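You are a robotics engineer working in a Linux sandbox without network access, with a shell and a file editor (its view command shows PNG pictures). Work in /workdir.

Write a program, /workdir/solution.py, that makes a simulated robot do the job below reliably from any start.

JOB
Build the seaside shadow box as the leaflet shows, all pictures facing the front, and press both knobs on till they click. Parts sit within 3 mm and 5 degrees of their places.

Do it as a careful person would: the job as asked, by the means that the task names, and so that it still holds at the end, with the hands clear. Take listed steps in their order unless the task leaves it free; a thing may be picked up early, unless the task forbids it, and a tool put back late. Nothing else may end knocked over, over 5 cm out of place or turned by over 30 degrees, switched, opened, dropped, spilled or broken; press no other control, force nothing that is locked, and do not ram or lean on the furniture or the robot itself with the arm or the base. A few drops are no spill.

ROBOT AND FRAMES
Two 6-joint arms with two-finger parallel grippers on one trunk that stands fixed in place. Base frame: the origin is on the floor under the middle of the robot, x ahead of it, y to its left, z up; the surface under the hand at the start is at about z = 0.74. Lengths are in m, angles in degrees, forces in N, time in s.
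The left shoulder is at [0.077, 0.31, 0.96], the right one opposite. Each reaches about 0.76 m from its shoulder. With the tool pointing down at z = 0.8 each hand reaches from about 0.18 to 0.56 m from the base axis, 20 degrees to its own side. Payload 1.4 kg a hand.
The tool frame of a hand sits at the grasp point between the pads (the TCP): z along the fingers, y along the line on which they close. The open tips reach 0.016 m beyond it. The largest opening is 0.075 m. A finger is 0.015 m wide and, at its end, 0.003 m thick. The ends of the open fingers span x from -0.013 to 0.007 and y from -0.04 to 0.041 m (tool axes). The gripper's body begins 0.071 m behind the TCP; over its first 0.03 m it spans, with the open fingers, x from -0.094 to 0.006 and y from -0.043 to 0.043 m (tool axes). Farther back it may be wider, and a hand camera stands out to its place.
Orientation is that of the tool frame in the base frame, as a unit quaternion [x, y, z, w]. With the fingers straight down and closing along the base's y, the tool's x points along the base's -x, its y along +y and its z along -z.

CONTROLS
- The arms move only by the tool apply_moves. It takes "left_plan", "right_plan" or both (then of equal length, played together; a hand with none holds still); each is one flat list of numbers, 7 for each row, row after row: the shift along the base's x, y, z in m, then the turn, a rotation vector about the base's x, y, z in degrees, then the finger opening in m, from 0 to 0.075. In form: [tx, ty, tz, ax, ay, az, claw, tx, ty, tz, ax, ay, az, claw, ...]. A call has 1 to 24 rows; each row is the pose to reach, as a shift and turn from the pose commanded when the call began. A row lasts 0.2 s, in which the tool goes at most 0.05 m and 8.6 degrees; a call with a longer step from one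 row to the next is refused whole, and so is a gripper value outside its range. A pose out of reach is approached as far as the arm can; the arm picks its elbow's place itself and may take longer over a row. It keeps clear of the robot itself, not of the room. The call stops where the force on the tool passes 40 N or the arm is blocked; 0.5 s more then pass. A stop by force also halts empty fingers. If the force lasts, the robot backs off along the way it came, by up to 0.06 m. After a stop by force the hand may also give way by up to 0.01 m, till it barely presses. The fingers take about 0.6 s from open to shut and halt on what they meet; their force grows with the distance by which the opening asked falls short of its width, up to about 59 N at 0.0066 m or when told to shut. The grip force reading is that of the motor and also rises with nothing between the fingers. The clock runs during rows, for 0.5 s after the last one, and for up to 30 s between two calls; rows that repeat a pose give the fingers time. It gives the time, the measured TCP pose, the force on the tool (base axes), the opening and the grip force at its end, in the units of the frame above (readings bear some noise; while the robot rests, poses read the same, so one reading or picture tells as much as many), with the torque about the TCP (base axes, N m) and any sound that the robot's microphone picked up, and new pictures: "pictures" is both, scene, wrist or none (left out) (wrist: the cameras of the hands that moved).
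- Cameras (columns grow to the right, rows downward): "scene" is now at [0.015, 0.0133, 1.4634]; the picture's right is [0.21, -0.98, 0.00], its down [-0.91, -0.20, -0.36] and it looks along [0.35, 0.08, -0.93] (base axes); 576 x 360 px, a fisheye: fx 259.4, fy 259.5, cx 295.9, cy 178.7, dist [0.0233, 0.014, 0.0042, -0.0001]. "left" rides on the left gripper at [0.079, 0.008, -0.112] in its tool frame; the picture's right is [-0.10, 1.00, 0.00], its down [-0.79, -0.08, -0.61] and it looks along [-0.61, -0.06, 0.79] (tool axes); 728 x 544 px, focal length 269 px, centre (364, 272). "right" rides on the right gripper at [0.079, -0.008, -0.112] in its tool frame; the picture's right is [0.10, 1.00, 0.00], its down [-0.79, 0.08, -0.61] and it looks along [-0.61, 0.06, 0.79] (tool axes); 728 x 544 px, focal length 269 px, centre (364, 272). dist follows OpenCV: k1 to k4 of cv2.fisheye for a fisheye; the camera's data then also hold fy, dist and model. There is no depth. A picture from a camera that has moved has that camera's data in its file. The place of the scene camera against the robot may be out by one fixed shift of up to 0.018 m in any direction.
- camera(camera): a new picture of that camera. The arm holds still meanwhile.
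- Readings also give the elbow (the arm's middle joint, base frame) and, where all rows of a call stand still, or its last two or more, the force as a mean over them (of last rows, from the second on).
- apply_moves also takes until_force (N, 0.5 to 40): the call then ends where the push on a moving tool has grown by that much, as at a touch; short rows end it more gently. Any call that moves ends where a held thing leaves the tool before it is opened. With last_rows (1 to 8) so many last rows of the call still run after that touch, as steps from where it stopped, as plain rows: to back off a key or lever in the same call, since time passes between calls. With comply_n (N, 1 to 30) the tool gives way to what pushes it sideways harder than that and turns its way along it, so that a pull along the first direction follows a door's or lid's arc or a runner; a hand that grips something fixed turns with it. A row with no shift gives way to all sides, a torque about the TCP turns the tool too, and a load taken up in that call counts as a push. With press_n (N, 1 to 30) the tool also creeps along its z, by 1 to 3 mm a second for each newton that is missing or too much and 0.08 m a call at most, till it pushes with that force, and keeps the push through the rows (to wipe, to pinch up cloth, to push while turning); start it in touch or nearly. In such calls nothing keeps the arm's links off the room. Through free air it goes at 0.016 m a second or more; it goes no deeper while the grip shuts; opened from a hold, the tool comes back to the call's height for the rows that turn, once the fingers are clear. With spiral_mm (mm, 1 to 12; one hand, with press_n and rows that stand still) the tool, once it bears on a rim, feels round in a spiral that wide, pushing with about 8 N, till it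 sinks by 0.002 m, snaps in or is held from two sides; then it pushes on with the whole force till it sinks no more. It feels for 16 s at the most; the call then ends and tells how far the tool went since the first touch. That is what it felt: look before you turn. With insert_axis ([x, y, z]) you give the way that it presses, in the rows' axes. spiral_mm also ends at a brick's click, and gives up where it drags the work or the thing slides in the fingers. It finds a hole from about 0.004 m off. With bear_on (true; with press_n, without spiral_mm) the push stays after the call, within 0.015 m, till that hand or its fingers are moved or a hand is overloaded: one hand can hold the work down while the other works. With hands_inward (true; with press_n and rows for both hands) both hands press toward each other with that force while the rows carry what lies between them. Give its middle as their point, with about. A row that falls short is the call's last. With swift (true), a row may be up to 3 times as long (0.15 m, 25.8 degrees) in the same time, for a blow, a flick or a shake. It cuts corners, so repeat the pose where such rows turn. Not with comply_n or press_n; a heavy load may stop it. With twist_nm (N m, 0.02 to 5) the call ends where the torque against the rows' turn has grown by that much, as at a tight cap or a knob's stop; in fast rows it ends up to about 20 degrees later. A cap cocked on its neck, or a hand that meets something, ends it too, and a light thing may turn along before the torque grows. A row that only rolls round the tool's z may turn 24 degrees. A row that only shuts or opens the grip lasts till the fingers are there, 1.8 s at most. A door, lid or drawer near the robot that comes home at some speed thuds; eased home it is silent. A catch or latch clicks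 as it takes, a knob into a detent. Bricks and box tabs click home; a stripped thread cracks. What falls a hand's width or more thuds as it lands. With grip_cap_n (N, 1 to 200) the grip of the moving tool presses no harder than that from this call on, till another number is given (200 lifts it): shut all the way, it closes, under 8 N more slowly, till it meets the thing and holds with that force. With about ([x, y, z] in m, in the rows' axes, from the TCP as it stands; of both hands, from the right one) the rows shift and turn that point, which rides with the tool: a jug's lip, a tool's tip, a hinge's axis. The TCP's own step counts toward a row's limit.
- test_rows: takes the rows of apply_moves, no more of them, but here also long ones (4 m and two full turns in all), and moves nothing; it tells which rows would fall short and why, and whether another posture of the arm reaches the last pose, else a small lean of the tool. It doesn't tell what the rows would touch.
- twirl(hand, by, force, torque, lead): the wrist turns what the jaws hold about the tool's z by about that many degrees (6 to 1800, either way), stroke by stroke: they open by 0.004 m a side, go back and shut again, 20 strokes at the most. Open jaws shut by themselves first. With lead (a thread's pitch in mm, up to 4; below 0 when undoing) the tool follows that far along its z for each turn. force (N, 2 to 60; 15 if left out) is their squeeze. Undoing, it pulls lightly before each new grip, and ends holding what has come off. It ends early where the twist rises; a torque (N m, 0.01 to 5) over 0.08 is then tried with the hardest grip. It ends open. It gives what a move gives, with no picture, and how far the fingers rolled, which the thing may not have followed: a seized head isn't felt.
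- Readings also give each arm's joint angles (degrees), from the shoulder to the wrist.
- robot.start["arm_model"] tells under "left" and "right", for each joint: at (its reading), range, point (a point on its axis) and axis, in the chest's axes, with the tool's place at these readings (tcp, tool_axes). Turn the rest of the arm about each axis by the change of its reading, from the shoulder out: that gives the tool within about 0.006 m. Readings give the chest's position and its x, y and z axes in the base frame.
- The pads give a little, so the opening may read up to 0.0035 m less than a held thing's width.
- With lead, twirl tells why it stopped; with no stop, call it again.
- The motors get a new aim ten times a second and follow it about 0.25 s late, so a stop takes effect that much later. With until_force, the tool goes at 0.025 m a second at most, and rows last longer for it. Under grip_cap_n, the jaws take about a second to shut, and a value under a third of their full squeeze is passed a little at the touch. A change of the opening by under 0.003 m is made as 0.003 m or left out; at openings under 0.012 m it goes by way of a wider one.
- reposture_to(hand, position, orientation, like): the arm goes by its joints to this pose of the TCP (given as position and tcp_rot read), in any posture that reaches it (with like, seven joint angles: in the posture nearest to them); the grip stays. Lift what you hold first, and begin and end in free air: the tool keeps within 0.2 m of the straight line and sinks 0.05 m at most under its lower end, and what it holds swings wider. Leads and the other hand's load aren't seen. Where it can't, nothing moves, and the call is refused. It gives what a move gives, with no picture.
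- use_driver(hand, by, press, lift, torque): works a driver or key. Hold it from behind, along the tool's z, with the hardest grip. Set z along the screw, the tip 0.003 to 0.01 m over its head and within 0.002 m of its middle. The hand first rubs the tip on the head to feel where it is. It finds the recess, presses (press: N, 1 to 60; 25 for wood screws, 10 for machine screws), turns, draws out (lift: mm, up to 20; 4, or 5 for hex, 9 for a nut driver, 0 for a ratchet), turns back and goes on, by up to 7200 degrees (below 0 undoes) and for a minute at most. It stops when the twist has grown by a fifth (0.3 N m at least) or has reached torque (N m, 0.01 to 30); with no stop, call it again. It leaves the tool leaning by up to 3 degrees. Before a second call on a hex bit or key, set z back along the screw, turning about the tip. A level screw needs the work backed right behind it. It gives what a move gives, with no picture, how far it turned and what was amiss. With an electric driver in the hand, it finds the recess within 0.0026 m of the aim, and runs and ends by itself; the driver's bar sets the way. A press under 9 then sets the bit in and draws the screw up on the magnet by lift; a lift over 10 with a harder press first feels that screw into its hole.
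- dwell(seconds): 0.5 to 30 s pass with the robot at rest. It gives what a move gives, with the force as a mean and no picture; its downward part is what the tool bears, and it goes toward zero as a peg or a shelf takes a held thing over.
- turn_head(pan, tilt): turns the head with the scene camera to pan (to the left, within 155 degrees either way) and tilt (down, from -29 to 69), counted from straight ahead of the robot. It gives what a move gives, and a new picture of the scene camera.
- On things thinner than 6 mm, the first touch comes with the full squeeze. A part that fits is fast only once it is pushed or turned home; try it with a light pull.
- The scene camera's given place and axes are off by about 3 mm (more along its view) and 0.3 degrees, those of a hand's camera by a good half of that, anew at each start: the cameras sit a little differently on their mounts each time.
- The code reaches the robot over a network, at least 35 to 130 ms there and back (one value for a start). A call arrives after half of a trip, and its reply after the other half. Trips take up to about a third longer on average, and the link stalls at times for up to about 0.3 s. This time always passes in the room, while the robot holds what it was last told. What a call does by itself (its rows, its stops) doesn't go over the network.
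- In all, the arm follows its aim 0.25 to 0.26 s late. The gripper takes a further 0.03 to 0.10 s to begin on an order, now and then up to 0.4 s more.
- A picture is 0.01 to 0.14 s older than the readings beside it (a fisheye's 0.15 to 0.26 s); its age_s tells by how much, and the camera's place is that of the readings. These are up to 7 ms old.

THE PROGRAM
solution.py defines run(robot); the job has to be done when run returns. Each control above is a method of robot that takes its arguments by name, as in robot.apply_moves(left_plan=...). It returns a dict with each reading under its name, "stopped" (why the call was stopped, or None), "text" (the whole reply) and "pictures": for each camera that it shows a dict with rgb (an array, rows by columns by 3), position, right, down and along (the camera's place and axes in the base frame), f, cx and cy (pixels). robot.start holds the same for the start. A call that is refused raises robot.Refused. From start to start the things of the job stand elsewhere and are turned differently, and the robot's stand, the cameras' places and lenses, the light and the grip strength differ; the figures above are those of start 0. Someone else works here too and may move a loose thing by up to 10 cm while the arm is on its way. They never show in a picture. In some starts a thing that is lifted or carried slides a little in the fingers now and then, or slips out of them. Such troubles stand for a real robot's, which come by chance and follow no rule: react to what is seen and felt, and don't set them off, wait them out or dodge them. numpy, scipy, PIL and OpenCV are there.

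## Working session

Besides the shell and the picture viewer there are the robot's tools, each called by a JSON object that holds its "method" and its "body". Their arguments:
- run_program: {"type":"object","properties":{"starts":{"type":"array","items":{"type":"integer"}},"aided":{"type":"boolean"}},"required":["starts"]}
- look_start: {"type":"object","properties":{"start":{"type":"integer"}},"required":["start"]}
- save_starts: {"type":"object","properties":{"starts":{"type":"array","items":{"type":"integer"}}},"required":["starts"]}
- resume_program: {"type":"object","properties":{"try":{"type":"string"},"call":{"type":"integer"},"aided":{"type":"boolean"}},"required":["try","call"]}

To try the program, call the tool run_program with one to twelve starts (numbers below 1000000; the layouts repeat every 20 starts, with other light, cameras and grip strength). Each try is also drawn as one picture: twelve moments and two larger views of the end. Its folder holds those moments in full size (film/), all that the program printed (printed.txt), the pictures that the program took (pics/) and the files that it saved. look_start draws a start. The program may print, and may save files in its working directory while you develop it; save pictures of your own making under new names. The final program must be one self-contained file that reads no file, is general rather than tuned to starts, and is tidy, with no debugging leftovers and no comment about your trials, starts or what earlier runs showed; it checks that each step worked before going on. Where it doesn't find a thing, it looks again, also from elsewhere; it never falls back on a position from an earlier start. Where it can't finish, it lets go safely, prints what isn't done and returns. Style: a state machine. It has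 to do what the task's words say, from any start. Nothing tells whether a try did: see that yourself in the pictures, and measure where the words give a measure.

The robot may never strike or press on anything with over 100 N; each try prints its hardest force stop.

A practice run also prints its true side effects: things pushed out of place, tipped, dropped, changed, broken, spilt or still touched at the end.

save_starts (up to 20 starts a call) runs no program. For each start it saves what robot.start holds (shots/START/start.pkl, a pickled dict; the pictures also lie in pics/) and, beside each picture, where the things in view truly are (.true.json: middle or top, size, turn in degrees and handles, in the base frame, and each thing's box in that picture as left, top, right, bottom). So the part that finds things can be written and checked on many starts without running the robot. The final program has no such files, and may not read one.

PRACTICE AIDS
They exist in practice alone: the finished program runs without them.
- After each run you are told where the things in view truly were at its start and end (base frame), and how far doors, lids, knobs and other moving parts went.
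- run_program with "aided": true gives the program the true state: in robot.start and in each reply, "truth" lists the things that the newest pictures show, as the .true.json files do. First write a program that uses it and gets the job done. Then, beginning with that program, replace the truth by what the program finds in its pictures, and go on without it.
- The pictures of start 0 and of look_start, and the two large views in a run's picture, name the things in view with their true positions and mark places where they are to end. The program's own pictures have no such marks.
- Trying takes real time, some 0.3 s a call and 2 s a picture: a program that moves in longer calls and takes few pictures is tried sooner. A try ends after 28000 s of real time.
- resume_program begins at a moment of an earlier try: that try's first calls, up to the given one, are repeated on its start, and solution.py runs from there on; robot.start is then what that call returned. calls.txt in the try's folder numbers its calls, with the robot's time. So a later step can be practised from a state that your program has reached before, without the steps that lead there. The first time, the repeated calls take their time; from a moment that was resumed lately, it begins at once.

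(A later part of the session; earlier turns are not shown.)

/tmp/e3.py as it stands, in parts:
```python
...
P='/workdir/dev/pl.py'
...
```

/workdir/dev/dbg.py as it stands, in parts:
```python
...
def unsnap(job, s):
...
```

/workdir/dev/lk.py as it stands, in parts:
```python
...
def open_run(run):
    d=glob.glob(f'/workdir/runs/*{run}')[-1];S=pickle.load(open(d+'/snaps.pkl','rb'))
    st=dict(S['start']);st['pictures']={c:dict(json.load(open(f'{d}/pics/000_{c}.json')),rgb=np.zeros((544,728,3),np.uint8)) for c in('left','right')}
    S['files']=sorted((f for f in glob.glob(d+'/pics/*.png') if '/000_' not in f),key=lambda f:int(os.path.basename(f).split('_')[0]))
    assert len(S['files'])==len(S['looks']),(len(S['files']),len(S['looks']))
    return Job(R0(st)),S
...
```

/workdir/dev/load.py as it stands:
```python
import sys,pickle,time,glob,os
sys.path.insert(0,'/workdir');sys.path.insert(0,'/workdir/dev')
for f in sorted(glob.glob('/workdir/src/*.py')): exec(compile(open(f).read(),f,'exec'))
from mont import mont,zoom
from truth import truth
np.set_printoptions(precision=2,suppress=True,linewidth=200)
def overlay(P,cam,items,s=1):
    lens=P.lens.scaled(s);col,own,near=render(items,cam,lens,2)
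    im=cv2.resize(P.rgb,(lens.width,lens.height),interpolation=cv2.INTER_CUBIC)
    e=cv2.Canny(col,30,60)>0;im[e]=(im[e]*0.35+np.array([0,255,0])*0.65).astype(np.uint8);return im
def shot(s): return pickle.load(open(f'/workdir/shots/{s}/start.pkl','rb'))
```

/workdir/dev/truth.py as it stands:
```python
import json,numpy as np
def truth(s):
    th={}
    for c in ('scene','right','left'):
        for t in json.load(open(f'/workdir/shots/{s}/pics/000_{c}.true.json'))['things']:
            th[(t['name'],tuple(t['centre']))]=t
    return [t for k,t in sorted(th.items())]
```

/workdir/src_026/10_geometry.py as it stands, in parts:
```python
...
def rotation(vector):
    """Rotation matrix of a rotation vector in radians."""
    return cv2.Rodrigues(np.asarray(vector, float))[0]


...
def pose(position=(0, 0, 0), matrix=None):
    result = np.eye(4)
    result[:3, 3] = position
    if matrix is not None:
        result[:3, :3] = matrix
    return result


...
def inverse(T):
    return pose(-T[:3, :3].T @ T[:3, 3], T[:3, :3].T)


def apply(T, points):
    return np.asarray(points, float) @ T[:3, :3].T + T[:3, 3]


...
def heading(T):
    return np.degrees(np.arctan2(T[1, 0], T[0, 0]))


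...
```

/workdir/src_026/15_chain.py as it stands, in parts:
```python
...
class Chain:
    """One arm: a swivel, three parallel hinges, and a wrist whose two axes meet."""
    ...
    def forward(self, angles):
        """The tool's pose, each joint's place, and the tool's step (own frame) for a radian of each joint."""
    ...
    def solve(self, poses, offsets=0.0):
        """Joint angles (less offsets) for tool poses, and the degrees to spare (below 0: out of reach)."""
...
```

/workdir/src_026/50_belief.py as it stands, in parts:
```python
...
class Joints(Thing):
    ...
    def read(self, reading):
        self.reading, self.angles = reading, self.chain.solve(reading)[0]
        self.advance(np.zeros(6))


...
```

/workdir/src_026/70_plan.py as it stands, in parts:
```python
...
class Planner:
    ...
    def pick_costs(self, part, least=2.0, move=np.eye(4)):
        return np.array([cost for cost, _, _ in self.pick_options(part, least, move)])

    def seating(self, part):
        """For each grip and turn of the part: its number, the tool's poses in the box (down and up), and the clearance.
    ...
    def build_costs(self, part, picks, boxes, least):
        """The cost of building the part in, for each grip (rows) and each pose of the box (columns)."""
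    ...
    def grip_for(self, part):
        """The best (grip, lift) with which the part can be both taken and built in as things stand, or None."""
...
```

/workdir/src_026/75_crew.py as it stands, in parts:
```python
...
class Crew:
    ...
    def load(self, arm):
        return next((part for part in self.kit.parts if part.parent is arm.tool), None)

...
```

View /workdir/v/a.png

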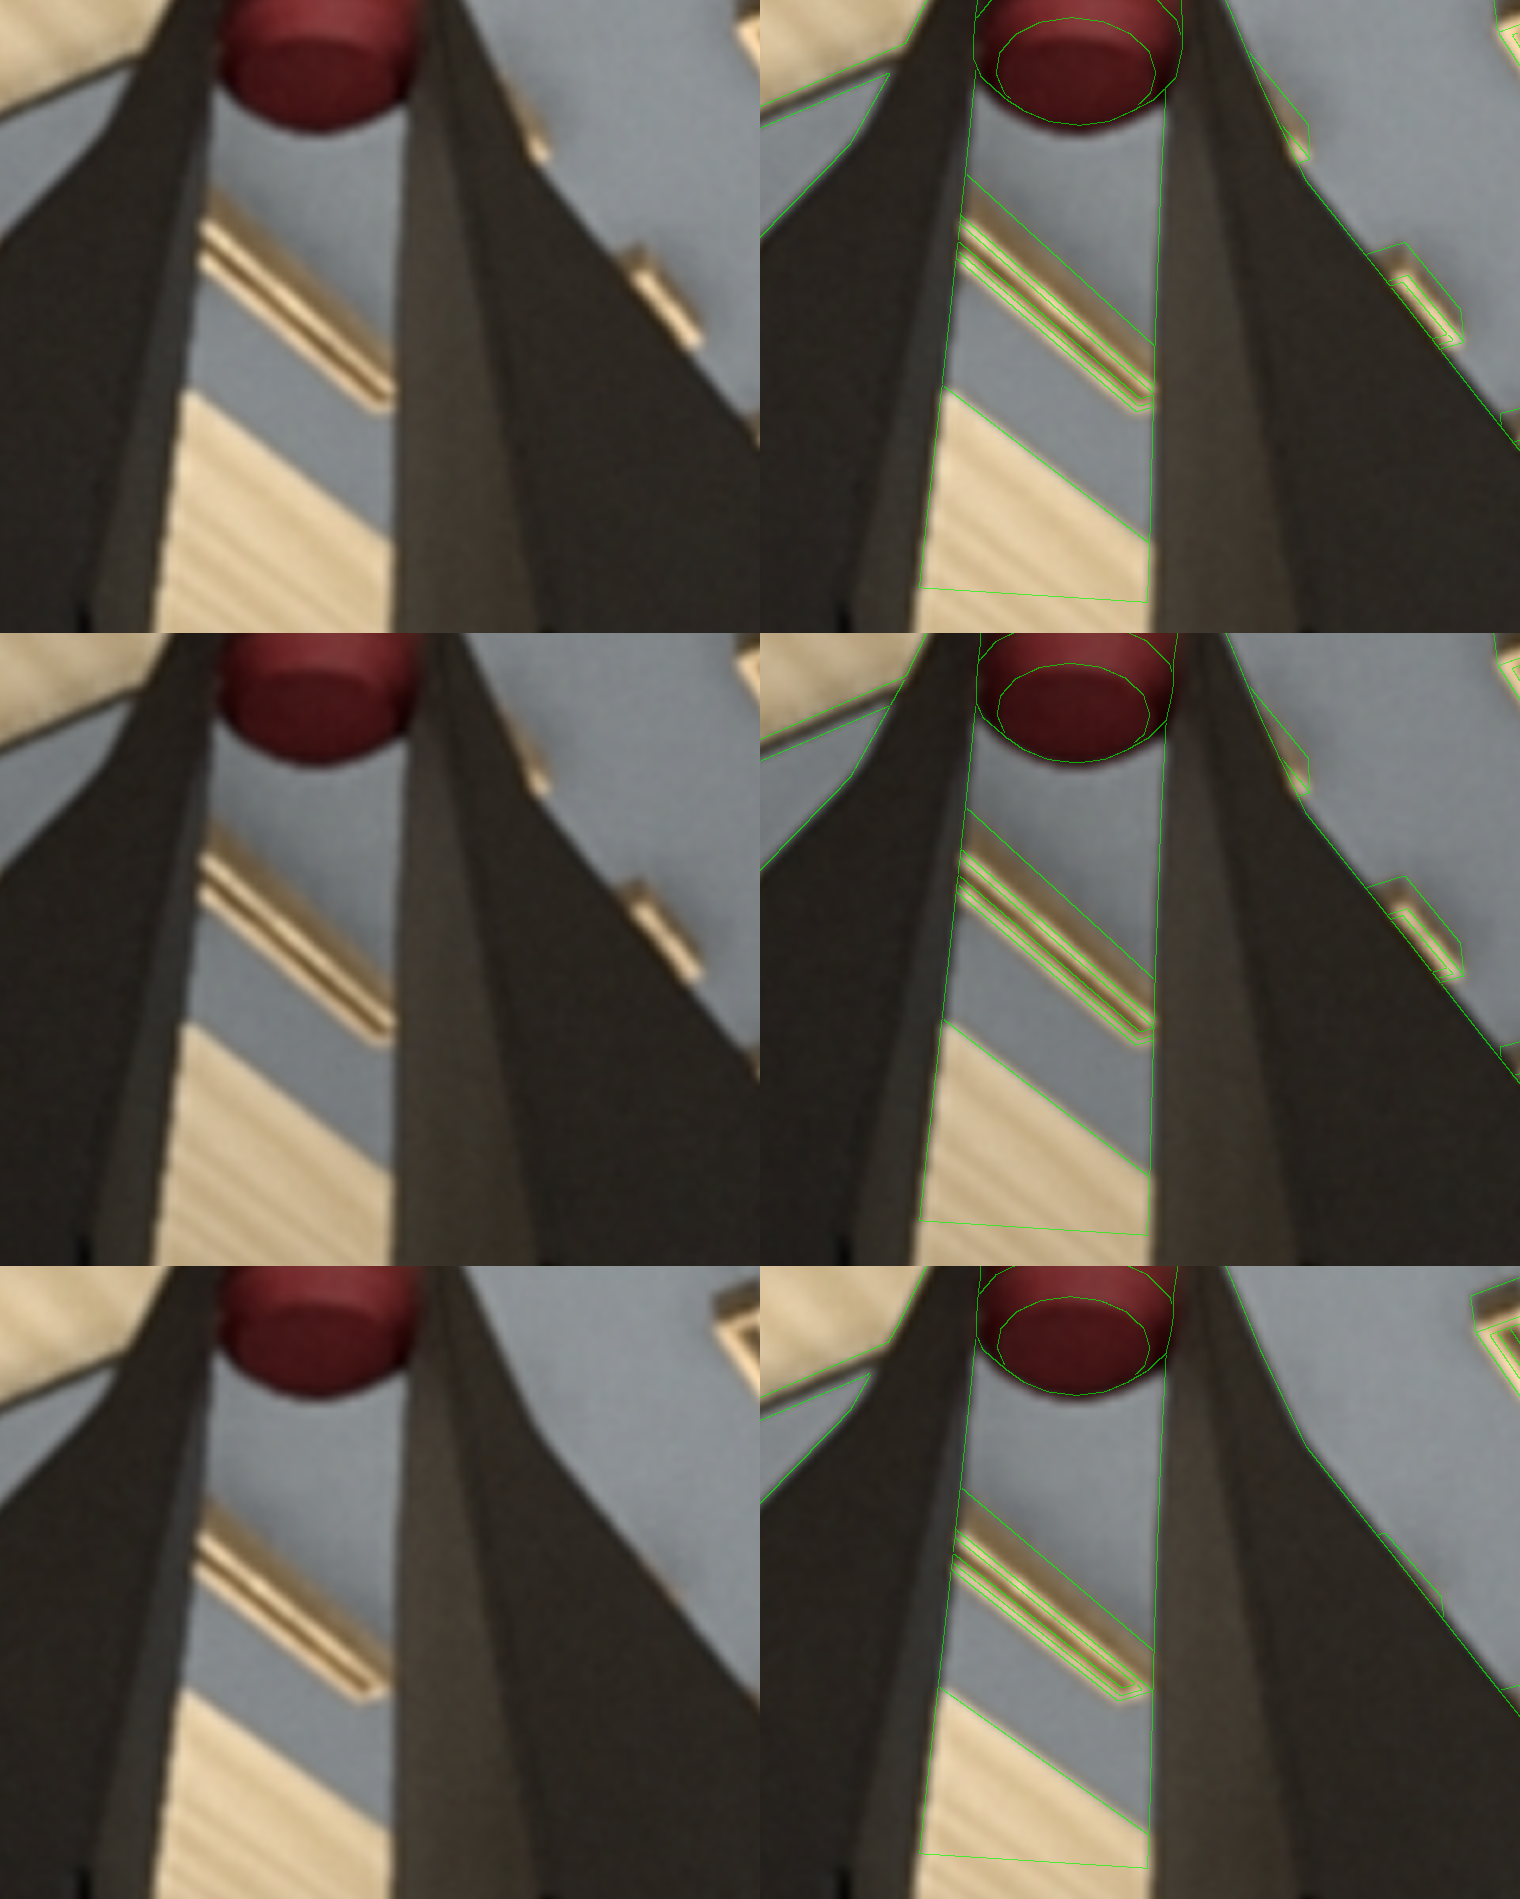

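```bash
cd /workdir && for d in runs/02[2-6]_start*; do echo "== $d"; awk '/STATE press/{p=1} /STATE release/{if(p){print ""}; p=0} p&&/push/{gsub(/[(),]/," "); printf "%s:%s ", $4, $7} p&&/snap/{printf "SNAP "} /STATE poke/{print "POKE"}' $d/log.txt; done; sed -n 676,720p runs/026_start29/log.txt | cut -c1-200
```

```text
== runs/022_start10
3:0.9 8:0.4 13:-0.5 SNAP 18:-1.5 1:-0.0 
3:-3.6 8:-4.7 13:-6.1 SNAP 18:-7.6 1:-4.2 
== runs/022_start4
3:0.1 8:-1.8 SNAP 13:-4.0 1:-0.3 
3:-2.0 8:-3.1 13:-3.8 SNAP 18:-5.6 1:-2.4 
== runs/022_start8
3:-4.2 8:-5.3 13:-6.7 SNAP 18:-8.1 1:-4.8 
3:-2.1 8:-2.7 13:-3.6 SNAP 18:-5.0 1:-2.6 
== runs/022_start9
== runs/023_start9
== runs/024_start11
== runs/024_start12
3:-2.0 8:-3.3 13:-4.8 SNAP 18:-6.3 1:-2.9 
3:0.5 8:-0.1 SNAP 13:-1.8 1:-0.2 
== runs/024_start13
POKE
1:0.6 
3:-0.4 8:-0.9 13:-1.7 SNAP 18:-3.2 1:-1.0 
== runs/024_start14
3:0.5 8:-0.5 13:-1.2 SNAP 18:-3.1 1:-0.2 
3:-1.6 8:-2.6 13:-3.5 SNAP 18:-5.4 1:-1.7 
== runs/024_start16
== runs/024_start17
== runs/024_start18
== runs/024_start9
3:-0.0 8:-1.9 13:-3.2 SNAP 18:-5.5 1:-0.4 
3:0.7 8:-0.1 13:-0.8 SNAP 18:-2.6 1:0.2 
== runs/025_start13
== runs/026_start19
3:4.8 8:4.1 13:3.4 18:2.7 22:1.9 26:-0.6 1:5.2 
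== runs/026_start21
3:2.3 8:1.4 13:0.6 SNAP 18:-0.7 1:1.9 
1:-2.1 
== runs/026_start29
3:3.7 8:2.5 13:1.5 18:0.0 22:-1.0 26:-3.3 1:4.9 
== runs/026_start31
3:-0.8 8:-2.3 13:-3.9 SNAP 18:-5.9 1:-1.2 
3:0.8 8:-0.3 13:-1.3 SNAP 18:-2.9 1:0.1 
== runs/026_start33
3:-0.9 8:-2.2 13:-3.1 SNAP 18:-4.6 1:-1.6 
3:1.1 8:0.5 13:-0.4 SNAP 18:-1.5 1:0.5 
== runs/026_start36
3:-0.9 8:-1.9 SNAP 13:-3.2 1:-1.7 
3:-0.3 8:-1.1 SNAP 13:-2.6 1:-0.8 
== runs/026_start37
3:1.9 8:1.3 13:0.5 SNAP 18:-1.0 1:1.5 
3:-1.5 8:-2.0 13:-2.7 SNAP 18:-4.0 1:-2.1 
== runs/026_start38
3:-0.5 8:-1.0 SNAP 13:-1.8 1:-1.4 
3:3.2 8:2.6 13:1.8 18:1.3 22:0.1 26:-1.9 1:3.7 
 540 1589     spot front knob 92:1.00 d0.6 (-0.1 0.0 -0.1)(0.2 0.5 -0.2) err(5 -1 -5) y-8.9 t1/1 => (-0.4 0.1 12.9)(0.3 0.7 -0.0)
 546 1599   settle 6 (0.4 0.1 0.8)(0.1 -0.8 0.0) -> (-0.2 -0.1 1.9)(0.4 0.0 -0.8)
 547 1600    down (1.0 -0.7 10.5)(-0.5 -0.1 0.8) F(-0.3 0.7 1.1) T(-0.02 0.04 -0.01)
 548 1610    push (2, 0.6) (-2.6 1.6 5.3)(0.3 0.7 0.3) F(1.3 2.2 2.1) T(-0.05 0.00 -0.01)
 549 1620    push (2, 0.6) (-2.6 1.4 4.9)(0.2 0.6 0.1) F(0.1 0.2 4.4) T(0.02 -0.02 0.04)
 550 1629    push (2, 1.3) (-2.3 1.0 5.0)(0.3 0.6 0.1) F(-1.5 -1.6 1.9) T(-0.01 0.03 -0.02)
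 551 1640    push (3, 2.0) (-2.4 1.1 4.7)(0.3 0.3 0.0) F(-0.8 -1.2 3.7) T(-0.01 0.02 -0.02)
 553 1654    push (4, 2.4) (-2.2 1.4 4.6)(0.2 0.4 0.3) F(0.8 0.8 6.2) T(0.01 0.01 -0.01)
 554 1657    relax (-2.8 0.8 5.8)(0.3 0.6 0.1) F(-0.5 -0.9 0.1) T(0.00 -0.01 -0.04)
 554 1657   lowered (0, 0) h5.8
 555 1659   look#141R box  500:0.82:0.93 d2.5 (-0.4 -0.8 0.5)(-0.1 0.1 0.1) err(3 -3 0) y0.2 t0/0 
 555 1659     spot front knob 92:1.00 d1.1 (-0.5 0.2 0.2)(0.0 0.6 0.1) err(4 -1 -4) y-8.7 t1/1 => (-3.6 0.1 5.4)(0.3 1.3 0.1)
 556 1662   glide (-0.5 0.0 -0.1)(0.2 0.2 0.0) w16.8 F(-2.0 -1.6 -1.0) T(0.04 -0.03 0.00)
 557 1664   settle 1 (2.7 1.8 -1.3)(0.5 -1.1 -0.1) -> (-0.1 -0.6 -0.7)(-0.2 -0.5 -0.3)
 558 1665   look#142R box  500:0.91:0.94 d1.0 (0.1 -0.1 0.1)(-0.1 -0.0 -0.1) err(3 -3 0) y0.2 t0/0 
 558 1665     spot front knob 94:0.91 d0.5 (0.3 -0.2 -0.2)(-0.2 -0.0 -0.1) err(4 -1 -5) y-8.6 t0/2 => (0.7 -0.1 15.2)(0.2 0.3 0.2)
 559 1667   settle 1 (-0.6 -0.3 -1.5)(-0.1 -0.4 -0.2) -> (0.5 -0.1 0.8)(0.1 -0.6 -0.6)
 560 1669    down (-0.6 0.5 6.7)(0.0 0.3 0.6) F(2.0 3.7 0.7) T(-0.01 -0.01 -0.02)
 561 1677    push (2, 0.6) (-0.8 1.0 4.8)(0.1 0.2 0.0) F(3.0 3.7 5.1) T(0.00 0.00 0.00)
 562 1686    push (2, 1.3) (-1.9 0.5 4.5)(0.2 0.5 -0.1) F(-0.1 -0.6 2.2) T(-0.01 -0.01 0.02)
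 563 1688    down (-1.1 -0.4 4.8)(-0.1 -0.0 -0.9) F(1.5 2.9 2.9) T(-0.09 0.03 0.03)
 564 1692    push (3, 0.0) (-1.5 0.2 3.9)(0.1 0.1 -0.4) F(-2.5 -2.7 3.4) T(0.00 -0.07 -0.05)
 565 1695    relax (-1.7 -0.3 5.2)(-0.1 0.1 -0.6) F(-0.1 -0.6 0.0) T(-0.03 -0.01 -0.03)
 565 1695   lowered (0, 0) h5.2
 566 1696   look#143R box  500:0.93:0.93 d2.3 (-0.1 0.1 0.4)(-0.0 -0.0 0.0) err(3 -3 0) y0.2 t0/0 
 566 1696     spot front knob 92:1.00 d1.0 (-0.2 0.1 0.1)(0.2 0.1 0.1) err(4 -1 -5) y-9.3 t0/3 => (-1.6 -0.5 4.9)(0.2 0.2 -0.5)
 566 1696 STATE press front knob 
 567 1700    push (3,) (-2.2 0.1 3.7)(0.2 0.3 -0.5) F(-1.0 -0.9 3.9) T(0.03 0.01 -0.01)
 568 1705    push (8,) (-2.5 1.0 2.5)(0.4 0.5 -0.4) F(-2.0 -2.0 8.0) T(0.05 -0.02 -0.01)
 569 1708    push (13,) (-2.2 1.6 1.5)(0.5 0.5 -0.3) F(-0.8 -1.1 13.4) T(0.01 0.00 -0.01)
 570 1713    push (18,) (-3.1 1.9 0.0)(0.7 0.9 -0.3) F(-1.6 -1.9 17.2) T(0.10 0.01 -0.02)
 571 1717    push (22,) (-3.6 2.8 -1.0)(0.7 0.8 -0.3) F(-0.8 -0.3 22.1) T(0.06 0.01 -0.01)
 572 1721    push (26,) (-4.7 4.6 -3.3)(1.1 1.4 -0.2) F(-1.6 -2.0 24.7) T(0.10 0.00 -0.01)
 573 1730    push (1,) (-2.1 0.1 4.9)(0.4 0.4 -0.5) F(-0.2 -0.1 1.5) T(0.01 -0.02 0.04)
 574 1732    relax (-2.8 0.3 5.9)(0.5 0.5 -0.5) F(-1.4 -1.6 -1.1) T(0.00 -0.01 0.02)
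 574 1732 STATE release front knob 
 575 1735   jaws 41.8 (-0.1 0.1 1.2)(0.0 -0.1 -0.0) F(-1.4 -1.4 -0.8) T(0.03 -0.04 -0.02)
 576 1737   glide (-1.4 0.1 -6.0)(0.1 0.8 -0.0) w41.8 F(-0.2 -1.0 -0.7) T(0.04 -0.02 -0.01)
 576 1737 STATE inspect front knob 
 577 1738   look#144R box  500:0.92:0.93 d2.4 (-0.3 -0.5 0.7)(-0.2 -0.0 -0.1) err(3 -3 0) y0.1 t0/0 
 577 1738     spot front knob 126:0.00 d5.0 (0.0 0.0 0.0)(-0.0 -0.0 -0.0) err(7 13 1) y-76.9 t0/90 => (0.0 0.0 3.0)(0.0 0.0 0.0)
 578 1740   look#145R box  500:0.93:0.93 d0.3 (0.0 -0.0 0.1)(-0.0 -0.0 0.0) err(3 -3 0) y0.1 t0/0 
 578 1740     spot front knob 139:0.20 d12.1 (0.0 0.0 0.0)(0.0 -0.0 0.0) err(7 13 1) y-76.9 t0/90 => (0.0 0.0 3.0)(0.0 0.0 0.0)
 578 1740 TROUBLE the front knob is not seen in its place
 578 1740 STATE recover front knob awk: fatal: cannot open file `runs/023_start9/log.txt' for reading: No such file or directory
```

```bash
cd /workdir && grep -n -B12 -A14 "TROUBLE" runs/026_start37/log.txt | cut -c1-220 | head -150; python3 - <<'E'
exec(open('/workdir/dev/load.py').read())
c=Chain(shot(0),'left');print(c.limits, c.points)
E
```

```text
152- 116  356   jaws 3.1 (0.1 0.7 0.3)(-0.2 0.0 -0.1) F(0.4 -0.2 0.7) T(0.02 0.00 -0.03)
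153- 117  359   glide (-0.1 0.6 -0.3)(-0.3 0.2 0.0) w3.1 F(0.1 0.0 -1.0) T(-0.01 -0.03 -0.01)
154- 117  360 STATE carry boat 
155- 119  369   reach left (0.325 -0.082 0.926) (1.3 2.1 -1.7)(0.1 -0.1 -0.1) q (56 42 57 74 76 -63) off (-0.3 0.3 -0.3 -0.3 0.6 0.5) w3.1
156- 120  370   look#33L box  500:0.85:0.91 d2.4 (2.2 0.4 1.5)(0.1 -0.3 -0.1) err(6 -0 -0) y-0.2 t0/0 
157- 120  372   reach right (0.415 -0.216 0.875) NO WAY
158- 123  398   reach right (0.435 -0.243 0.925) (-1.5 -1.1 2.2)(-0.2 -0.2 -0.0) q (1 28 85 67 58 -61) off (0.1 -0.2 0.2 -1.2 0.1 3.8) w33.8
159- 124  400   look#34R box  500:0.92:0.96 d2.5 (2.2 -2.4 -3.0)(0.1 -1.0 0.2) err(6 0 -0) y-0.1 t0/0 
160- 124  400     spot boat 0:0.00 d4.4 (0.0 0.0 0.0)(0.0 0.0 0.0) err(6 1 -0) y0.1 t0/0 => (-2.5 -4.0 124.1)(-0.4 0.2 0.3)
161- 124  401   reach right (0.173 -0.122 0.964) NO WAY
162- 127  421    TEXT ['right hand out of reach, approached as far as the arm can: row 7 (row 7: joint 1, 4 at its end (1 is at the shoulder); short by 0.011 m and 3.0 degrees)']
163- 128  423   wait
164: 128  423 TROUBLE the right arm was stopped: out of reach
165- 128  423 STATE recover boat 
166- 129  425   jaws 3.1 (0.0 2.2 1.1)(-0.1 0.1 0.0) F(0.4 -0.3 0.5) T(0.02 0.01 0.01)
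167- 130  427   jaws 33.8 (-0.1 0.1 0.1)(-0.0 0.0 -0.0) F(-0.3 0.1 0.7) T(0.00 -0.03 -0.02)
168- 130  427 STATE survey boat 
169- 132  438   reach right (0.186 -0.480 0.990) (1.8 -4.5 -0.1)(-0.5 -0.5 -0.3) q (-54 -2 105 79 90 -3) off (-0.1 -0.2 0.2 -1.4 -0.2 3.6) w33.8
170- 134  451   reach left (0.186 0.480 0.990) (0.3 -1.1 -2.3)(0.1 0.2 0.2) q (-56 -2 104 78 89 -2) off (-0.3 0.4 -0.3 -0.3 0.7 0.5) w3.1
171- 135  455 STATE carry boat 
172- 137  470   reach left (0.324 -0.080 0.926) (-2.9 -2.0 0.4)(-0.2 0.0 0.2) q (56 43 56 74 76 -64) off (-0.3 0.4 -0.3 -0.3 0.7 0.5) w3.1
173- 138  471   look#36L box  500:0.87:0.91 d3.7 (1.9 1.1 1.0)(0.0 -0.2 0.1) err(6 1 -0) y-0.4 t0/0 
174- 140  483   reach right (0.416 -0.217 0.874) (-3.8 1.7 -1.3)(-0.0 0.2 -0.1) q (5 47 68 81 62 -41) off (-0.2 -0.2 0.1 -1.3 -0.2 3.7) w33.8
175- 141  485   look#37R box  500:0.93:0.91 d3.0 (2.5 -4.1 0.3)(-0.2 -0.7 0.4) err(6 1 -0) y-0.3 t0/0 
176- 141  485     spot boat 0:0.00 d7.5 (0.0 0.0 0.0)(0.0 0.0 0.0) err(7 2 -0) y0.4 t0/0 => (1.9 -0.7 122.2)(0.1 -0.0 -0.3)
177- 142  491   reach right (0.435 -0.245 0.924) (-1.6 1.3 1.9)(-0.0 -0.7 -0.4) q (1 29 83 69 60 -61) off (-0.4 -0.2 0.1 -1.7 -0.3 3.6) w33.8
178- 143  493   look#38R box  500:0.96:0.95 d1.8 (-0.1 4.4 -1.6)(0.5 -0.1 -0.2) err(6 1 -0) y-0.4 t0/0 
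179- 143  493     spot boat 0:0.00 d6.1 (0.0 0.0 0.0)(0.0 0.0 0.0) err(7 2 -0) y0.3 t0/0 => (1.8 -0.7 122.2)(0.1 -0.0 -0.3)
180- 143  494   reach right (0.174 -0.124 0.963) NO WAY
181- 146  517    TEXT ['right hand out of reach, approached as far as the arm can: row 6 (row 6: joint 1, 4, 6 at its end (1 is at the shoulder); short by 0.018 m and 5.0 degrees)']
182- 147  519   wait
183: 147  519 TROUBLE the right arm was stopped: out of reach
184- 147  519 STATE recover boat 
185- 148  520   jaws 3.1 (0.3 1.9 1.0)(-0.1 0.2 0.1) F(-0.2 0.5 -0.0) T(-0.01 0.01 0.03)
186- 149  522   jaws 33.8 (-0.1 0.1 0.1)(-0.1 0.0 -0.0) F(-0.0 -0.8 0.9) T(-0.06 0.01 0.00)
187- 149  522 STATE survey boat 
188- 151  532   reach right (0.186 -0.480 0.990) (2.3 -2.4 1.6)(-1.0 0.3 0.0) q (-55 -3 106 78 89 -4) off (-0.3 -0.2 0.1 -1.5 -0.4 3.6) w33.8
189- 153  548   reach left (0.186 0.480 0.990) (-1.1 0.4 -1.4)(0.2 -0.1 0.0) q (-56 -2 104 78 89 -1) off (-0.2 0.4 -0.3 -0.2 0.7 0.5) w3.1
190- 154  550 STATE carry boat 
191- 156  567   reach left (0.325 -0.080 0.926) (-2.3 -0.9 1.6)(0.0 0.0 -0.3) q (56 43 57 73 76 -63) off (-0.2 0.4 -0.3 -0.1 0.7 0.4) w3.1
192- 157  569   look#40L box  500:0.85:0.91 d3.8 (1.7 0.3 0.5)(-0.1 -0.0 0.1) err(6 1 -0) y-0.5 t0/0 
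193- 159  581   reach right (0.416 -0.216 0.874) (-0.2 1.2 -0.9)(-0.2 0.2 -0.0) q (5 46 70 81 62 -41) off (-0.4 -0.2 0.1 -1.5 -0.4 3.6) w33.8
194- 160  582   look#41R box  500:0.89:0.92 d2.9 (1.7 -3.1 0.3)(-0.2 -0.4 0.4) err(6 1 -0) y-0.5 t0/0 
195- 160  582     spot boat 0:0.00 d9.0 (0.0 0.0 0.0)(0.0 0.0 0.0) err(7 3 -1) y0.6 t0/0 => (0.7 -1.4 121.8)(-0.1 -0.2 0.0)
196- 161  589   reach right (0.435 -0.244 0.924) (-0.6 0.8 2.2)(-0.5 -0.4 -0.4) q (1 29 83 69 59 -61) off (-0.4 -0.2 0.1 -1.7 -0.5 3.7) w33.8
197- 162  591   look#42R box  500:0.94:0.96 d1.8 (-0.6 4.4 -1.3)(0.6 0.0 -0.2) err(6 1 -0) y-0.5 t0/0 
198- 162  591     spot boat 0:0.00 d7.4 (0.0 0.0 0.0)(0.0 0.0 0.0) err(7 3 -1) y0.5 t0/0 => (0.7 -1.5 121.8)(-0.1 -0.2 0.0)
199- 162  592   reach right (0.174 -0.123 0.963) NO WAY
200- 165  612    TEXT ['right hand out of reach, approached as far as the arm can: row 6 (row 6: joint 1, 4, 6 at its end (1 is at the shoulder); short by 0.018 m and 5.0 degrees)']
201- 166  614   wait
202: 166  614 TROUBLE the right arm was stopped: out of reach
203- 166  614 STATE recover boat 
204- 167  615   jaws 3.1 (-0.8 2.5 0.2)(-0.3 0.1 0.1) F(-1.1 1.8 -0.3) T(0.03 -0.04 0.03)
205- 168  617   jaws 33.8 (0.2 0.5 0.1)(-0.0 0.0 0.1) F(0.1 -1.0 0.5) T(-0.02 -0.03 0.02)
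206- 168  617 STATE survey boat 
207- 170  627   reach right (0.186 -0.480 0.990) (0.5 2.0 1.2)(-0.3 0.5 -0.6) q (-55 -3 106 78 90 -5) off (-0.4 -0.2 0.0 -1.4 -0.5 3.7) w33.8
208- 172  642   reach left (0.186 0.480 0.990) (3.1 -0.1 -0.5)(-0.1 -0.1 -0.0) q (-56 -3 105 78 89 -1) off (-0.2 0.4 -0.3 -0.1 0.8 0.4) w3.1
209- 173  645 STATE carry boat 
210- 175  660   reach left (0.325 -0.079 0.926) (0.4 -0.3 2.6)(0.1 -0.1 -0.0) q (56 42 58 73 76 -64) off (-0.2 0.4 -0.3 -0.1 0.8 0.4) w3.1
211- 176  662   look#44L box  500:0.86:0.91 d3.8 (1.3 0.6 0.2)(-0.1 0.0 0.1) err(6 1 -0) y-0.6 t0/0 
212- 178  674   reach right (0.416 -0.215 0.873) (1.6 1.9 -1.4)(-0.0 0.5 -0.3) q (5 46 70 80 63 -41) off (-0.4 -0.2 0.0 -1.5 -0.5 3.7) w33.8
213- 179  676   look#45R box  500:0.92:0.92 d2.9 (0.9 -2.6 0.5)(-0.2 -0.3 0.3) err(6 2 -0) y-0.6 t0/0 
214- 179  677     spot boat 0:0.00 d10.0 (0.0 0.0 0.0)(0.0 0.0 0.0) err(7 3 -0) y0.3 t0/0 => (-1.6 -2.2 120.9)(-0.2 -0.2 -0.2)
215- 180  683   reach right (0.436 -0.242 0.924) (1.3 0.1 0.1)(-0.2 -0.5 -0.1) q (1 28 84 69 60 -61) off (-0.5 -0.2 0.0 -1.7 -0.5 3.7) w33.8
216- 181  684   look#46R box  500:0.94:0.96 d1.8 (-0.7 4.6 -1.3)(0.6 0.1 -0.2) err(6 2 -0) y-0.6 t0/0 
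--
436- 342 1164   settle 0 (0.0 0.0 0.0)(-1.1 0.6 0.2) -> (0.0 0.0 0.0)(-1.1 0.6 0.2)
437- 343 1167   jaws 6.2 (0.7 -0.9 0.1)(0.2 0.3 -0.1) F(0.3 -0.2 -0.2) T(-0.01 -0.02 0.03)
438- 344 1169   jaws 28.1 (0.1 0.3 0.0)(-0.1 -0.1 0.0) F(-0.4 0.5 -0.2) T(-0.03 -0.02 0.00)
439- 345 1171   glide (1.5 4.0 -0.2)(0.8 -0.3 0.2) w28.1 F(-2.0 2.2 -0.2) T(0.01 0.02 -0.05)
440- 345 1171 STATE inspect big wheel 
441- 346 1172   look#97R box  500:0.95:0.97 d1.3 (0.0 0.1 -0.0)(0.0 -0.0 -0.0) err(6 2 1) y-0.5 t0/0 
442- 346 1173     spot big wheel 500:0.98 d1.7 (0.2 -0.1 -0.2)(-2.0 -0.1 -0.2) err(6 1 -0) y0.3 t2/2 => (0.1 -0.1 -0.2)(-2.0 -0.1 -0.2)
443- 347 1174   look#98L box  500:0.77:0.84 d1.7 (-0.1 0.3 -0.2)(-0.0 -0.1 -0.0) err(6 2 1) y-0.5 t0/0 
444- 347 1174     spot big wheel 236:0.97 d0.7 (0.1 0.0 0.1)(0.1 0.1 0.0) err(6 1 -0) y0.4 t2/2 => (0.2 -0.1 -0.1)(-1.8 -0.0 -0.1)
445- 347 1174 STATE review left side panel 
446- 347 1174   reach right (0.186 -0.480 0.990) NO WAY
447- 347 1175   reach right (0.186 -0.480 0.990) NO WAY
448: 347 1175 TROUBLE there is no clear way back for the hands
449- 347 1175 STATE recover left side panel 
450- 348 1177   jaws 28.1 (1.0 -0.4 -0.2)(0.1 0.1 -0.0) F(-1.4 1.8 -0.6) T(-0.02 0.02 -0.02)
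451- 349 1178   jaws 33.8 (0.1 -0.8 0.7)(0.1 0.1 0.1) F(-0.2 -1.1 0.3) T(0.01 0.02 0.02)
452- 349 1178 STATE survey left side panel 
453- 351 1186   reach left (0.186 0.480 0.990) (-1.4 -0.9 -4.0)(-0.5 0.0 0.1) q (-56 -2 104 79 90 -1) off (-0.0 0.3 -0.2 -0.0 0.6 0.4) w28.1
454- 353 1193   reach right (0.186 -0.480 0.990) (-2.0 -1.3 -0.9)(-0.6 0.5 0.6) q (-55 -2 104 79 90 -3) off (-0.3 -0.0 -0.2 -0.9 -0.5 3.4) w33.8
455- 354 1196 STATE pick left side panel x0 lean-15 yaw180
456- 356 1204   reach left (0.518 0.137 0.868) (-0.9 3.0 0.1)(-0.1 0.2 -0.0) q (20 49 59 68 75 -76) off (0.0 0.3 -0.2 -0.0 0.6 0.4) w28.1
457- 357 1205   look#100L cutout board  500:0.86:0.84 d4.5 (1.2 -1.6 -0.3)(-0.1 0.4 -0.2) err(7 2 -1) y0.2 t0/0 
458- 359 1207   settle 2 (1.7 3.2 -0.9)(-0.1 0.6 -0.2) -> (0.4 2.3 0.8)(0.3 0.1 -0.0)
459- 360 1209   glide (-0.7 -0.9 0.3)(0.2 -0.1 -0.1) w28.1 F(0.2 0.0 0.4) T(0.02 0.01 0.02)
460- 361 1210   look#101L cutout board  500:0.86:0.79 d1.6 (-0.0 -0.3 0.0)(-0.1 0.1 0.0) err(7 2 -1) y0.2 t0/0 
461- 363 1212   settle 2 (-0.1 0.7 -1.9)(0.4 0.2 0.0) -> (0.7 0.5 0.9)(0.9 -0.2 -0.1)
462- 364 1214   jaws 3.1 (-0.4 1.1 -1.7)(-0.5 -0.2 0.2) F(3.0 -0.9 -0.3) T(0.02 0.01 0.00)
--
513- 404 1321     spot big wheel 115:0.93 d1.7 (-0.1 0.0 0.0)(0.0 0.2 -0.1) err(7 1 -0) y0.1 t2/2 => (-0.9 0.1 -0.1)(-2.2 0.2 -0.4)
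514- 404 1321 STATE release big wheel 
515- 405 1324    down (-0.3 1.0 0.2)(0.3 -0.4 0.1) F(3.9 -1.5 -0.9) T(0.03 -0.04 0.01)
516- 405 1324   settle 1 (0.0 0.0 0.0)(-2.2 0.2 0.4) -> (0.7 0.9 -0.4)(0.3 -0.4 -0.1)
517- 406 1326   jaws 6.0 (-0.1 1.2 0.2)(-0.3 -0.1 -0.2) F(1.5 -1.3 -0.3) T(-0.01 0.02 0.01)
518- 407 1327   jaws 27.8 (-0.4 0.1 0.6)(-0.0 0.0 -0.0) F(2.6 -2.2 -0.1) T(-0.02 0.02 0.04)
519- 408 1329   glide (-0.1 -0.9 2.4)(-0.3 -0.0 0.0) w27.8 F(0.8 -0.2 -0.9) T(-0.03 -0.01 0.01)
520- 408 1329 STATE inspect big wheel 
521- 409 1330   look#111L box  500:0.82:0.84 d2.3 (-0.2 0.7 0.2)(0.1 -0.0 0.1) err(7 0 1) y-0.6 t0/0 
522- 409 1330     spot big wheel 241:0.02 d2.4 (0.0 0.0 0.0)(0.0 0.0 0.0) err(10 -1 -0) y-0.6 t0/5 => (0.0 0.0 0.0)(0.0 0.0 0.0)
523- 410 1332   look#112L box  500:0.81:0.84 d0.3 (0.0 0.0 0.0)(0.0 -0.0 -0.0) err(7 -0 1) y-0.6 t0/0 
524- 410 1332     spot big wheel 289:0.19 d5.8 (0.0 0.0 0.0)(0.0 0.0 0.0) err(10 -1 -0) y-0.6 t0/5 => (0.0 0.0 0.0)(0.0 0.0 0.0)
525: 410 1332 TROUBLE the big wheel is not seen in its place
526- 410 1332 STATE recover big wheel 
527- 411 1333   jaws 27.8 (1.0 -0.5 -0.0)(-0.1 0.1 0.0) F(-0.2 -0.2 -0.9) T(0.03 0.00 0.00)
528- 412 1334   glide (0.1 -0.6 1.8)(-0.1 0.0 0.0) w27.8 F(0.0 0.7 -1.7) T(-0.02 -0.06 0.03)
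529- 413 1336   jaws 33.8 (-0.5 -0.1 -0.5)(-0.1 -0.1 0.1) F(-0.1 0.4 -0.7) T(-0.03 0.00 0.02)
530- 413 1336 STATE survey big wheel 
531- 415 1344   reach left (0.186 0.480 0.990) (0.1 1.7 -3.3)(0.2 0.2 -0.1) q (-56 -3 104 78 89 -1) off (0.0 0.2 -0.2 -0.0 0.7 0.3) w27.8
532- 416 1347 STATE pick big wheel x0 lean0 yaw-0
533- 418 1355   reach left (0.384 -0.075 0.870) (-1.0 0.9 -1.7)(0.2 -0.0 -0.1) q (45 46 65 64 90 105) off (0.0 0.2 -0.2 -0.0 0.7 0.3) w27.8
534- 419 1356   look#114L box  500:0.76:0.82 d4.0 (1.3 0.7 -0.3)(-0.1 -0.3 -0.1) err(7 1 1) y-0.7 t0/0 
535- 419 1356   settle 0 (-2.6 0.6 -0.3)(-0.0 0.5 0.2) -> (-2.6 0.6 -0.3)(-0.0 0.5 0.2)
536- 420 1359   glide (-0.2 0.8 0.4)(-0.1 0.2 0.0) w27.8 F(1.2 -0.4 1.3) T(0.06 -0.02 -0.02)
537- 421 1360   look#115L box  500:0.75:0.77 d1.9 (0.5 -0.2 0.4)(-0.0 -0.1 -0.0) err(7 1 1) y-0.7 t0/0 BAD:panel board 307:0.32
538- 422 1361   settle 1 (-1.9 1.0 -0.6)(-0.3 0.3 0.1) -> (-0.4 0.5 0.6)(-0.5 -0.1 0.1)
539- 423 1363   jaws 3.1 (0.6 -0.6 -0.1)(0.0 0.4 -0.1) F(-1.8 1.9 0.4) T(0.03 -0.03 -0.04)
[[-148.  173.]
 [ -88.  118.]
 [   2.  175.]
 [ -88.   88.]
 [   2.  178.]
 [-118.  118.]] [[0.06 0.3  0.92]
 [0.08 0.31 0.96]
 [0.1  0.32 1.22]
 [0.31 0.45 1.25]
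 [0.35 0.47 1.18]
 [0.31 0.45 1.15]]
```

```bash
cd /workdir && cat > /tmp/t.py <<'E'
exec(open('/workdir/dev/load.py').read())
ch={s:Chain(shot(0),s) for s in('left','right')}
def rad(c,q):
    T=c.forward(q)[0];w=apply(T@inverse(c.tool),c.wrist)-c.points[0];d=rotation(c.axes[0]*np.radians(q[0]-c.rest[0]))@(c.wrist-c.points[0]);d[2]=0
    return w@d/np.linalg.norm(d)
for d in sorted(glob.glob('runs/02[4-6]_*')):
    try:S=pickle.load(open(d+'/snaps.pkl','rb'))
    except: continue
    if not S['drives']: continue
    r=np.array([rad(ch[x['side']],x['goal']) for x in S['drives']]);q=np.array([x['goal'] for x in S['drives']])
    print(d,np.sort(r)[:8].round(2),q.min(0).round(0),q.max(0).round(0))
E
python3 /tmp/t.py
```

```text
runs/024_start12 [0.17 0.18 0.2  0.25 0.25 0.25 0.25 0.26] [ -56.  -23.   40.    5.   58. -103.] [ 57.  59. 155.  86. 105. 103.]
runs/024_start13 [0.12 0.17 0.17 0.18 0.22 0.22 0.24 0.26] [ -56.  -43.   51.   14.   59. -109.] [125.  54. 145.  82. 126. 105.]
runs/024_start14 [0.22 0.25 0.26 0.26 0.26 0.26 0.26 0.26] [ -58.  -12.   34.   12.   60. -103.] [ 62.  62. 148.  87. 118. 108.]
runs/024_start17 [0.12 0.15 0.15 0.16 0.2  0.25 0.26 0.26] [ -59.  -50.   33.    8.   48. -109.] [ 96.  60. 161.  85. 137. 106.]
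runs/024_start18 [0.22 0.23 0.23 0.23 0.23 0.23 0.25 0.25] [ -58.   -3.   38.   -7.   58. -111.] [ 67.  56. 144.  85. 120.  94.]
runs/024_start9 [0.16 0.18 0.26 0.26 0.26 0.26 0.26 0.26] [ -58.  -31.   40.   10.   31. -109.] [ 60.  57. 156.  85. 122.  97.]
runs/025_start13 [0.44 0.44 0.44 0.44 0.44 0.44 0.44 0.44] [ 50.  41.  77.  52.  86. -45.] [ 51.  45.  83.  58.  90. -42.]
runs/026_start19 [0.21 0.21 0.26 0.26 0.26 0.26 0.26 0.26] [ -56.  -18.   41.   11.   59. -104.] [ 57.  61. 148.  86. 104. 108.]
runs/026_start21 [0.15 0.26 0.26 0.26 0.26 0.26 0.26 0.26] [ -59.  -34.   38.    7.   46. -108.] [ 55.  63. 147.  83. 133. 102.]
runs/026_start29 [0.13 0.19 0.2  0.26 0.26 0.26 0.26 0.26] [ -57.  -41.   38.    8.   58. -110.] [ 62.  56. 154.  85. 107. 100.]
runs/026_start31 [0.19 0.25 0.26 0.26 0.26 0.26 0.26 0.26] [ -59.  -21.   31.    8.   59. -108.] [ 58.  61. 154.  86.  96. 101.]
runs/026_start33 [0.16 0.19 0.19 0.2  0.23 0.24 0.24 0.26] [ -55.  -26.   42.    2.   49. -109.] [ 71.  54. 151.  80. 130. 109.]
runs/026_start36 [0.19 0.23 0.25 0.26 0.26 0.26 0.26 0.26] [ -55.  -13.   28.   12.   57. -108.] [ 67.  60. 155.  85. 137. 112.]
runs/026_start37 [0.14 0.16 0.17 0.19 0.26 0.26 0.26 0.26] [ -56.  -41.   33.   27.   48. -107.] [ 74.  65. 144.  88. 146. 105.]
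runs/026_start38 [0.16 0.19 0.21 0.22 0.22 0.22 0.22 0.24] [-57. -33.  49.  18.  46. -93.] [ 63.  51. 149.  83. 120. 100.]
```

```bash
cd /workdir && grep -E "STATE (drag|arrange|make_way|review|straighten)|towed" runs/026_start19/log.txt | cut -c1-200; cat > /tmp/t.py <<'E'
__name__='x'
exec(open('/workdir/dev/lk.py').read())
job,S=open_run('026_start19')
for s in S['states']:
    if s['state'] in('arrange','review','make_way') or s['state']=='pick' and 450<s['call']<660:
        unsnap(job,s);P=job.plan;out=[]
        for k in job.kit.knobs:
            picks=P.pick_costs(k)
            best=max(job.arms['right'].solve(job.kit.box.pose()@tools)[1].min() for n,tools,c in P.seating(k) if np.isfinite(picks[n])) if np.isfinite(picks).any() else None
            out.append((np.isfinite(picks).sum(),best,[np.isfinite(P.build_costs(k,picks,job.kit.box.pose()[None],l).min()) for l in(1,2,3,4.5)],P.grip_for(k) is not None))
        print(s['call'],s['state'],job.todo[0].name,job.kit.box.pose()[:2,3],'%.0f'%heading(job.kit.box.pose()),out)
E
python3 /tmp/t.py
```

```text
  20   82 STATE arrange surf 
  20   96 STATE drag surf box (0.585 0.055) -90 -> (0.404 0.051) -120
  36  158   towed (-0.4 1.5 0.3)(0.4 -0.2 -0.1)
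  39  163 STATE arrange surf 
 157  532 STATE straighten wave 
 384 1174 STATE review left side panel 
 390 1195 STATE drag left side panel cutout board (0.500 0.327) -90 -> (0.460 0.327) -90
 410 1252   towed (2.4 0.3 -0.5)(0.0 -0.1 -0.2)
 499 1493 STATE drag sky panel board (0.460 -0.265) -92 -> (0.440 -0.264) -92
 518 1556   towed (0.3 8.0 2.4)(1.7 0.2 -0.0)
 521 1561 STATE drag sky panel board (0.448 -0.265) -93 -> (0.428 -0.264) -93
 537 1611   towed (0.1 9.7 2.5)(1.8 0.0 -0.0)
 620 1838 STATE review top frame 
 650 1930 STATE make_way front knob 
 650 1931 STATE drag front knob box (0.410 0.051) -120 -> (0.384 0.011) -90
 670 2011   towed (-16.7 -24.2 8.5)(-3.5 2.1 1.6)
 673 2016 STATE arrange front knob 
20 arrange surf [0.59 0.05] -90 [(np.int64(12), np.float64(-43.53713223357205), [np.False_, np.False_, np.False_, np.False_], False), (np.int64(20), np.float64(-21.55443778216039), [np.False_, np.False_, np.False_, np.False_], False)]
39 arrange surf [0.41 0.05] -119 [(np.int64(12), np.float64(14.802422860171704), [np.True_, np.True_, np.True_, np.True_], True), (np.int64(20), np.float64(57.891375118965215), [np.True_, np.True_, np.True_, np.True_], True)]
384 review left side panel [0.41 0.05] -119 [(np.int64(12), np.float64(13.282736124352523), [np.True_, np.True_, np.True_, np.True_], True), (np.int64(20), np.float64(57.30391872355014), [np.True_, np.True_, np.True_, np.True_], True)]
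460 pick right side panel [0.41 0.05] -119 [(np.int64(12), np.float64(13.079655771279286), [np.True_, np.True_, np.True_, np.True_], True), (np.int64(20), np.float64(57.02043139082454), [np.True_, np.True_, np.True_, np.True_], True)]
540 pick sky [0.41 0.05] -120 [(np.int64(12), np.float64(12.580198554223088), [np.False_, np.False_, np.False_, np.False_], False), (np.int64(20), np.float64(56.54331326039886), [np.True_, np.True_, np.True_, np.True_], True)]
582 pick pane [0.41 0.05] -120 [(np.int64(12), np.float64(13.160085830620105), [np.False_, np.False_, np.False_, np.False_], False), (np.int64(20), np.float64(57.20433095898008), [np.True_, np.True_, np.True_, np.True_], True)]
620 review top frame [0.41 0.05] -120 [(np.int64(20), np.float64(13.084688759206353), [np.False_, np.False_, np.False_, np.False_], False), (np.int64(20), np.float64(57.16002513319452), [np.True_, np.True_, np.True_, np.True_], True)]
625 pick top frame [0.41 0.05] -120 [(np.int64(20), np.float64(12.332940433571027), [np.False_, np.False_, np.False_, np.False_], False), (np.int64(20), np.float64(56.59246398223138), [np.True_, np.True_, np.True_, np.True_], True)]
650 make_way front knob [0.41 0.05] -120 [(np.int64(20), np.float64(13.86239894317125), [np.False_, np.False_, np.False_, np.False_], False), (np.int64(20), np.float64(57.16242446745176), [np.True_, np.True_, np.True_, np.True_], True)]
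673 arrange front knob [0.37 0.02] -89 [(np.int64(20), np.float64(54.14705945946946), [np.True_, np.True_, np.True_, np.True_], True), (np.int64(20), np.float64(57.648808340066864), [np.True_, np.True_, np.True_, np.True_], True)]
```

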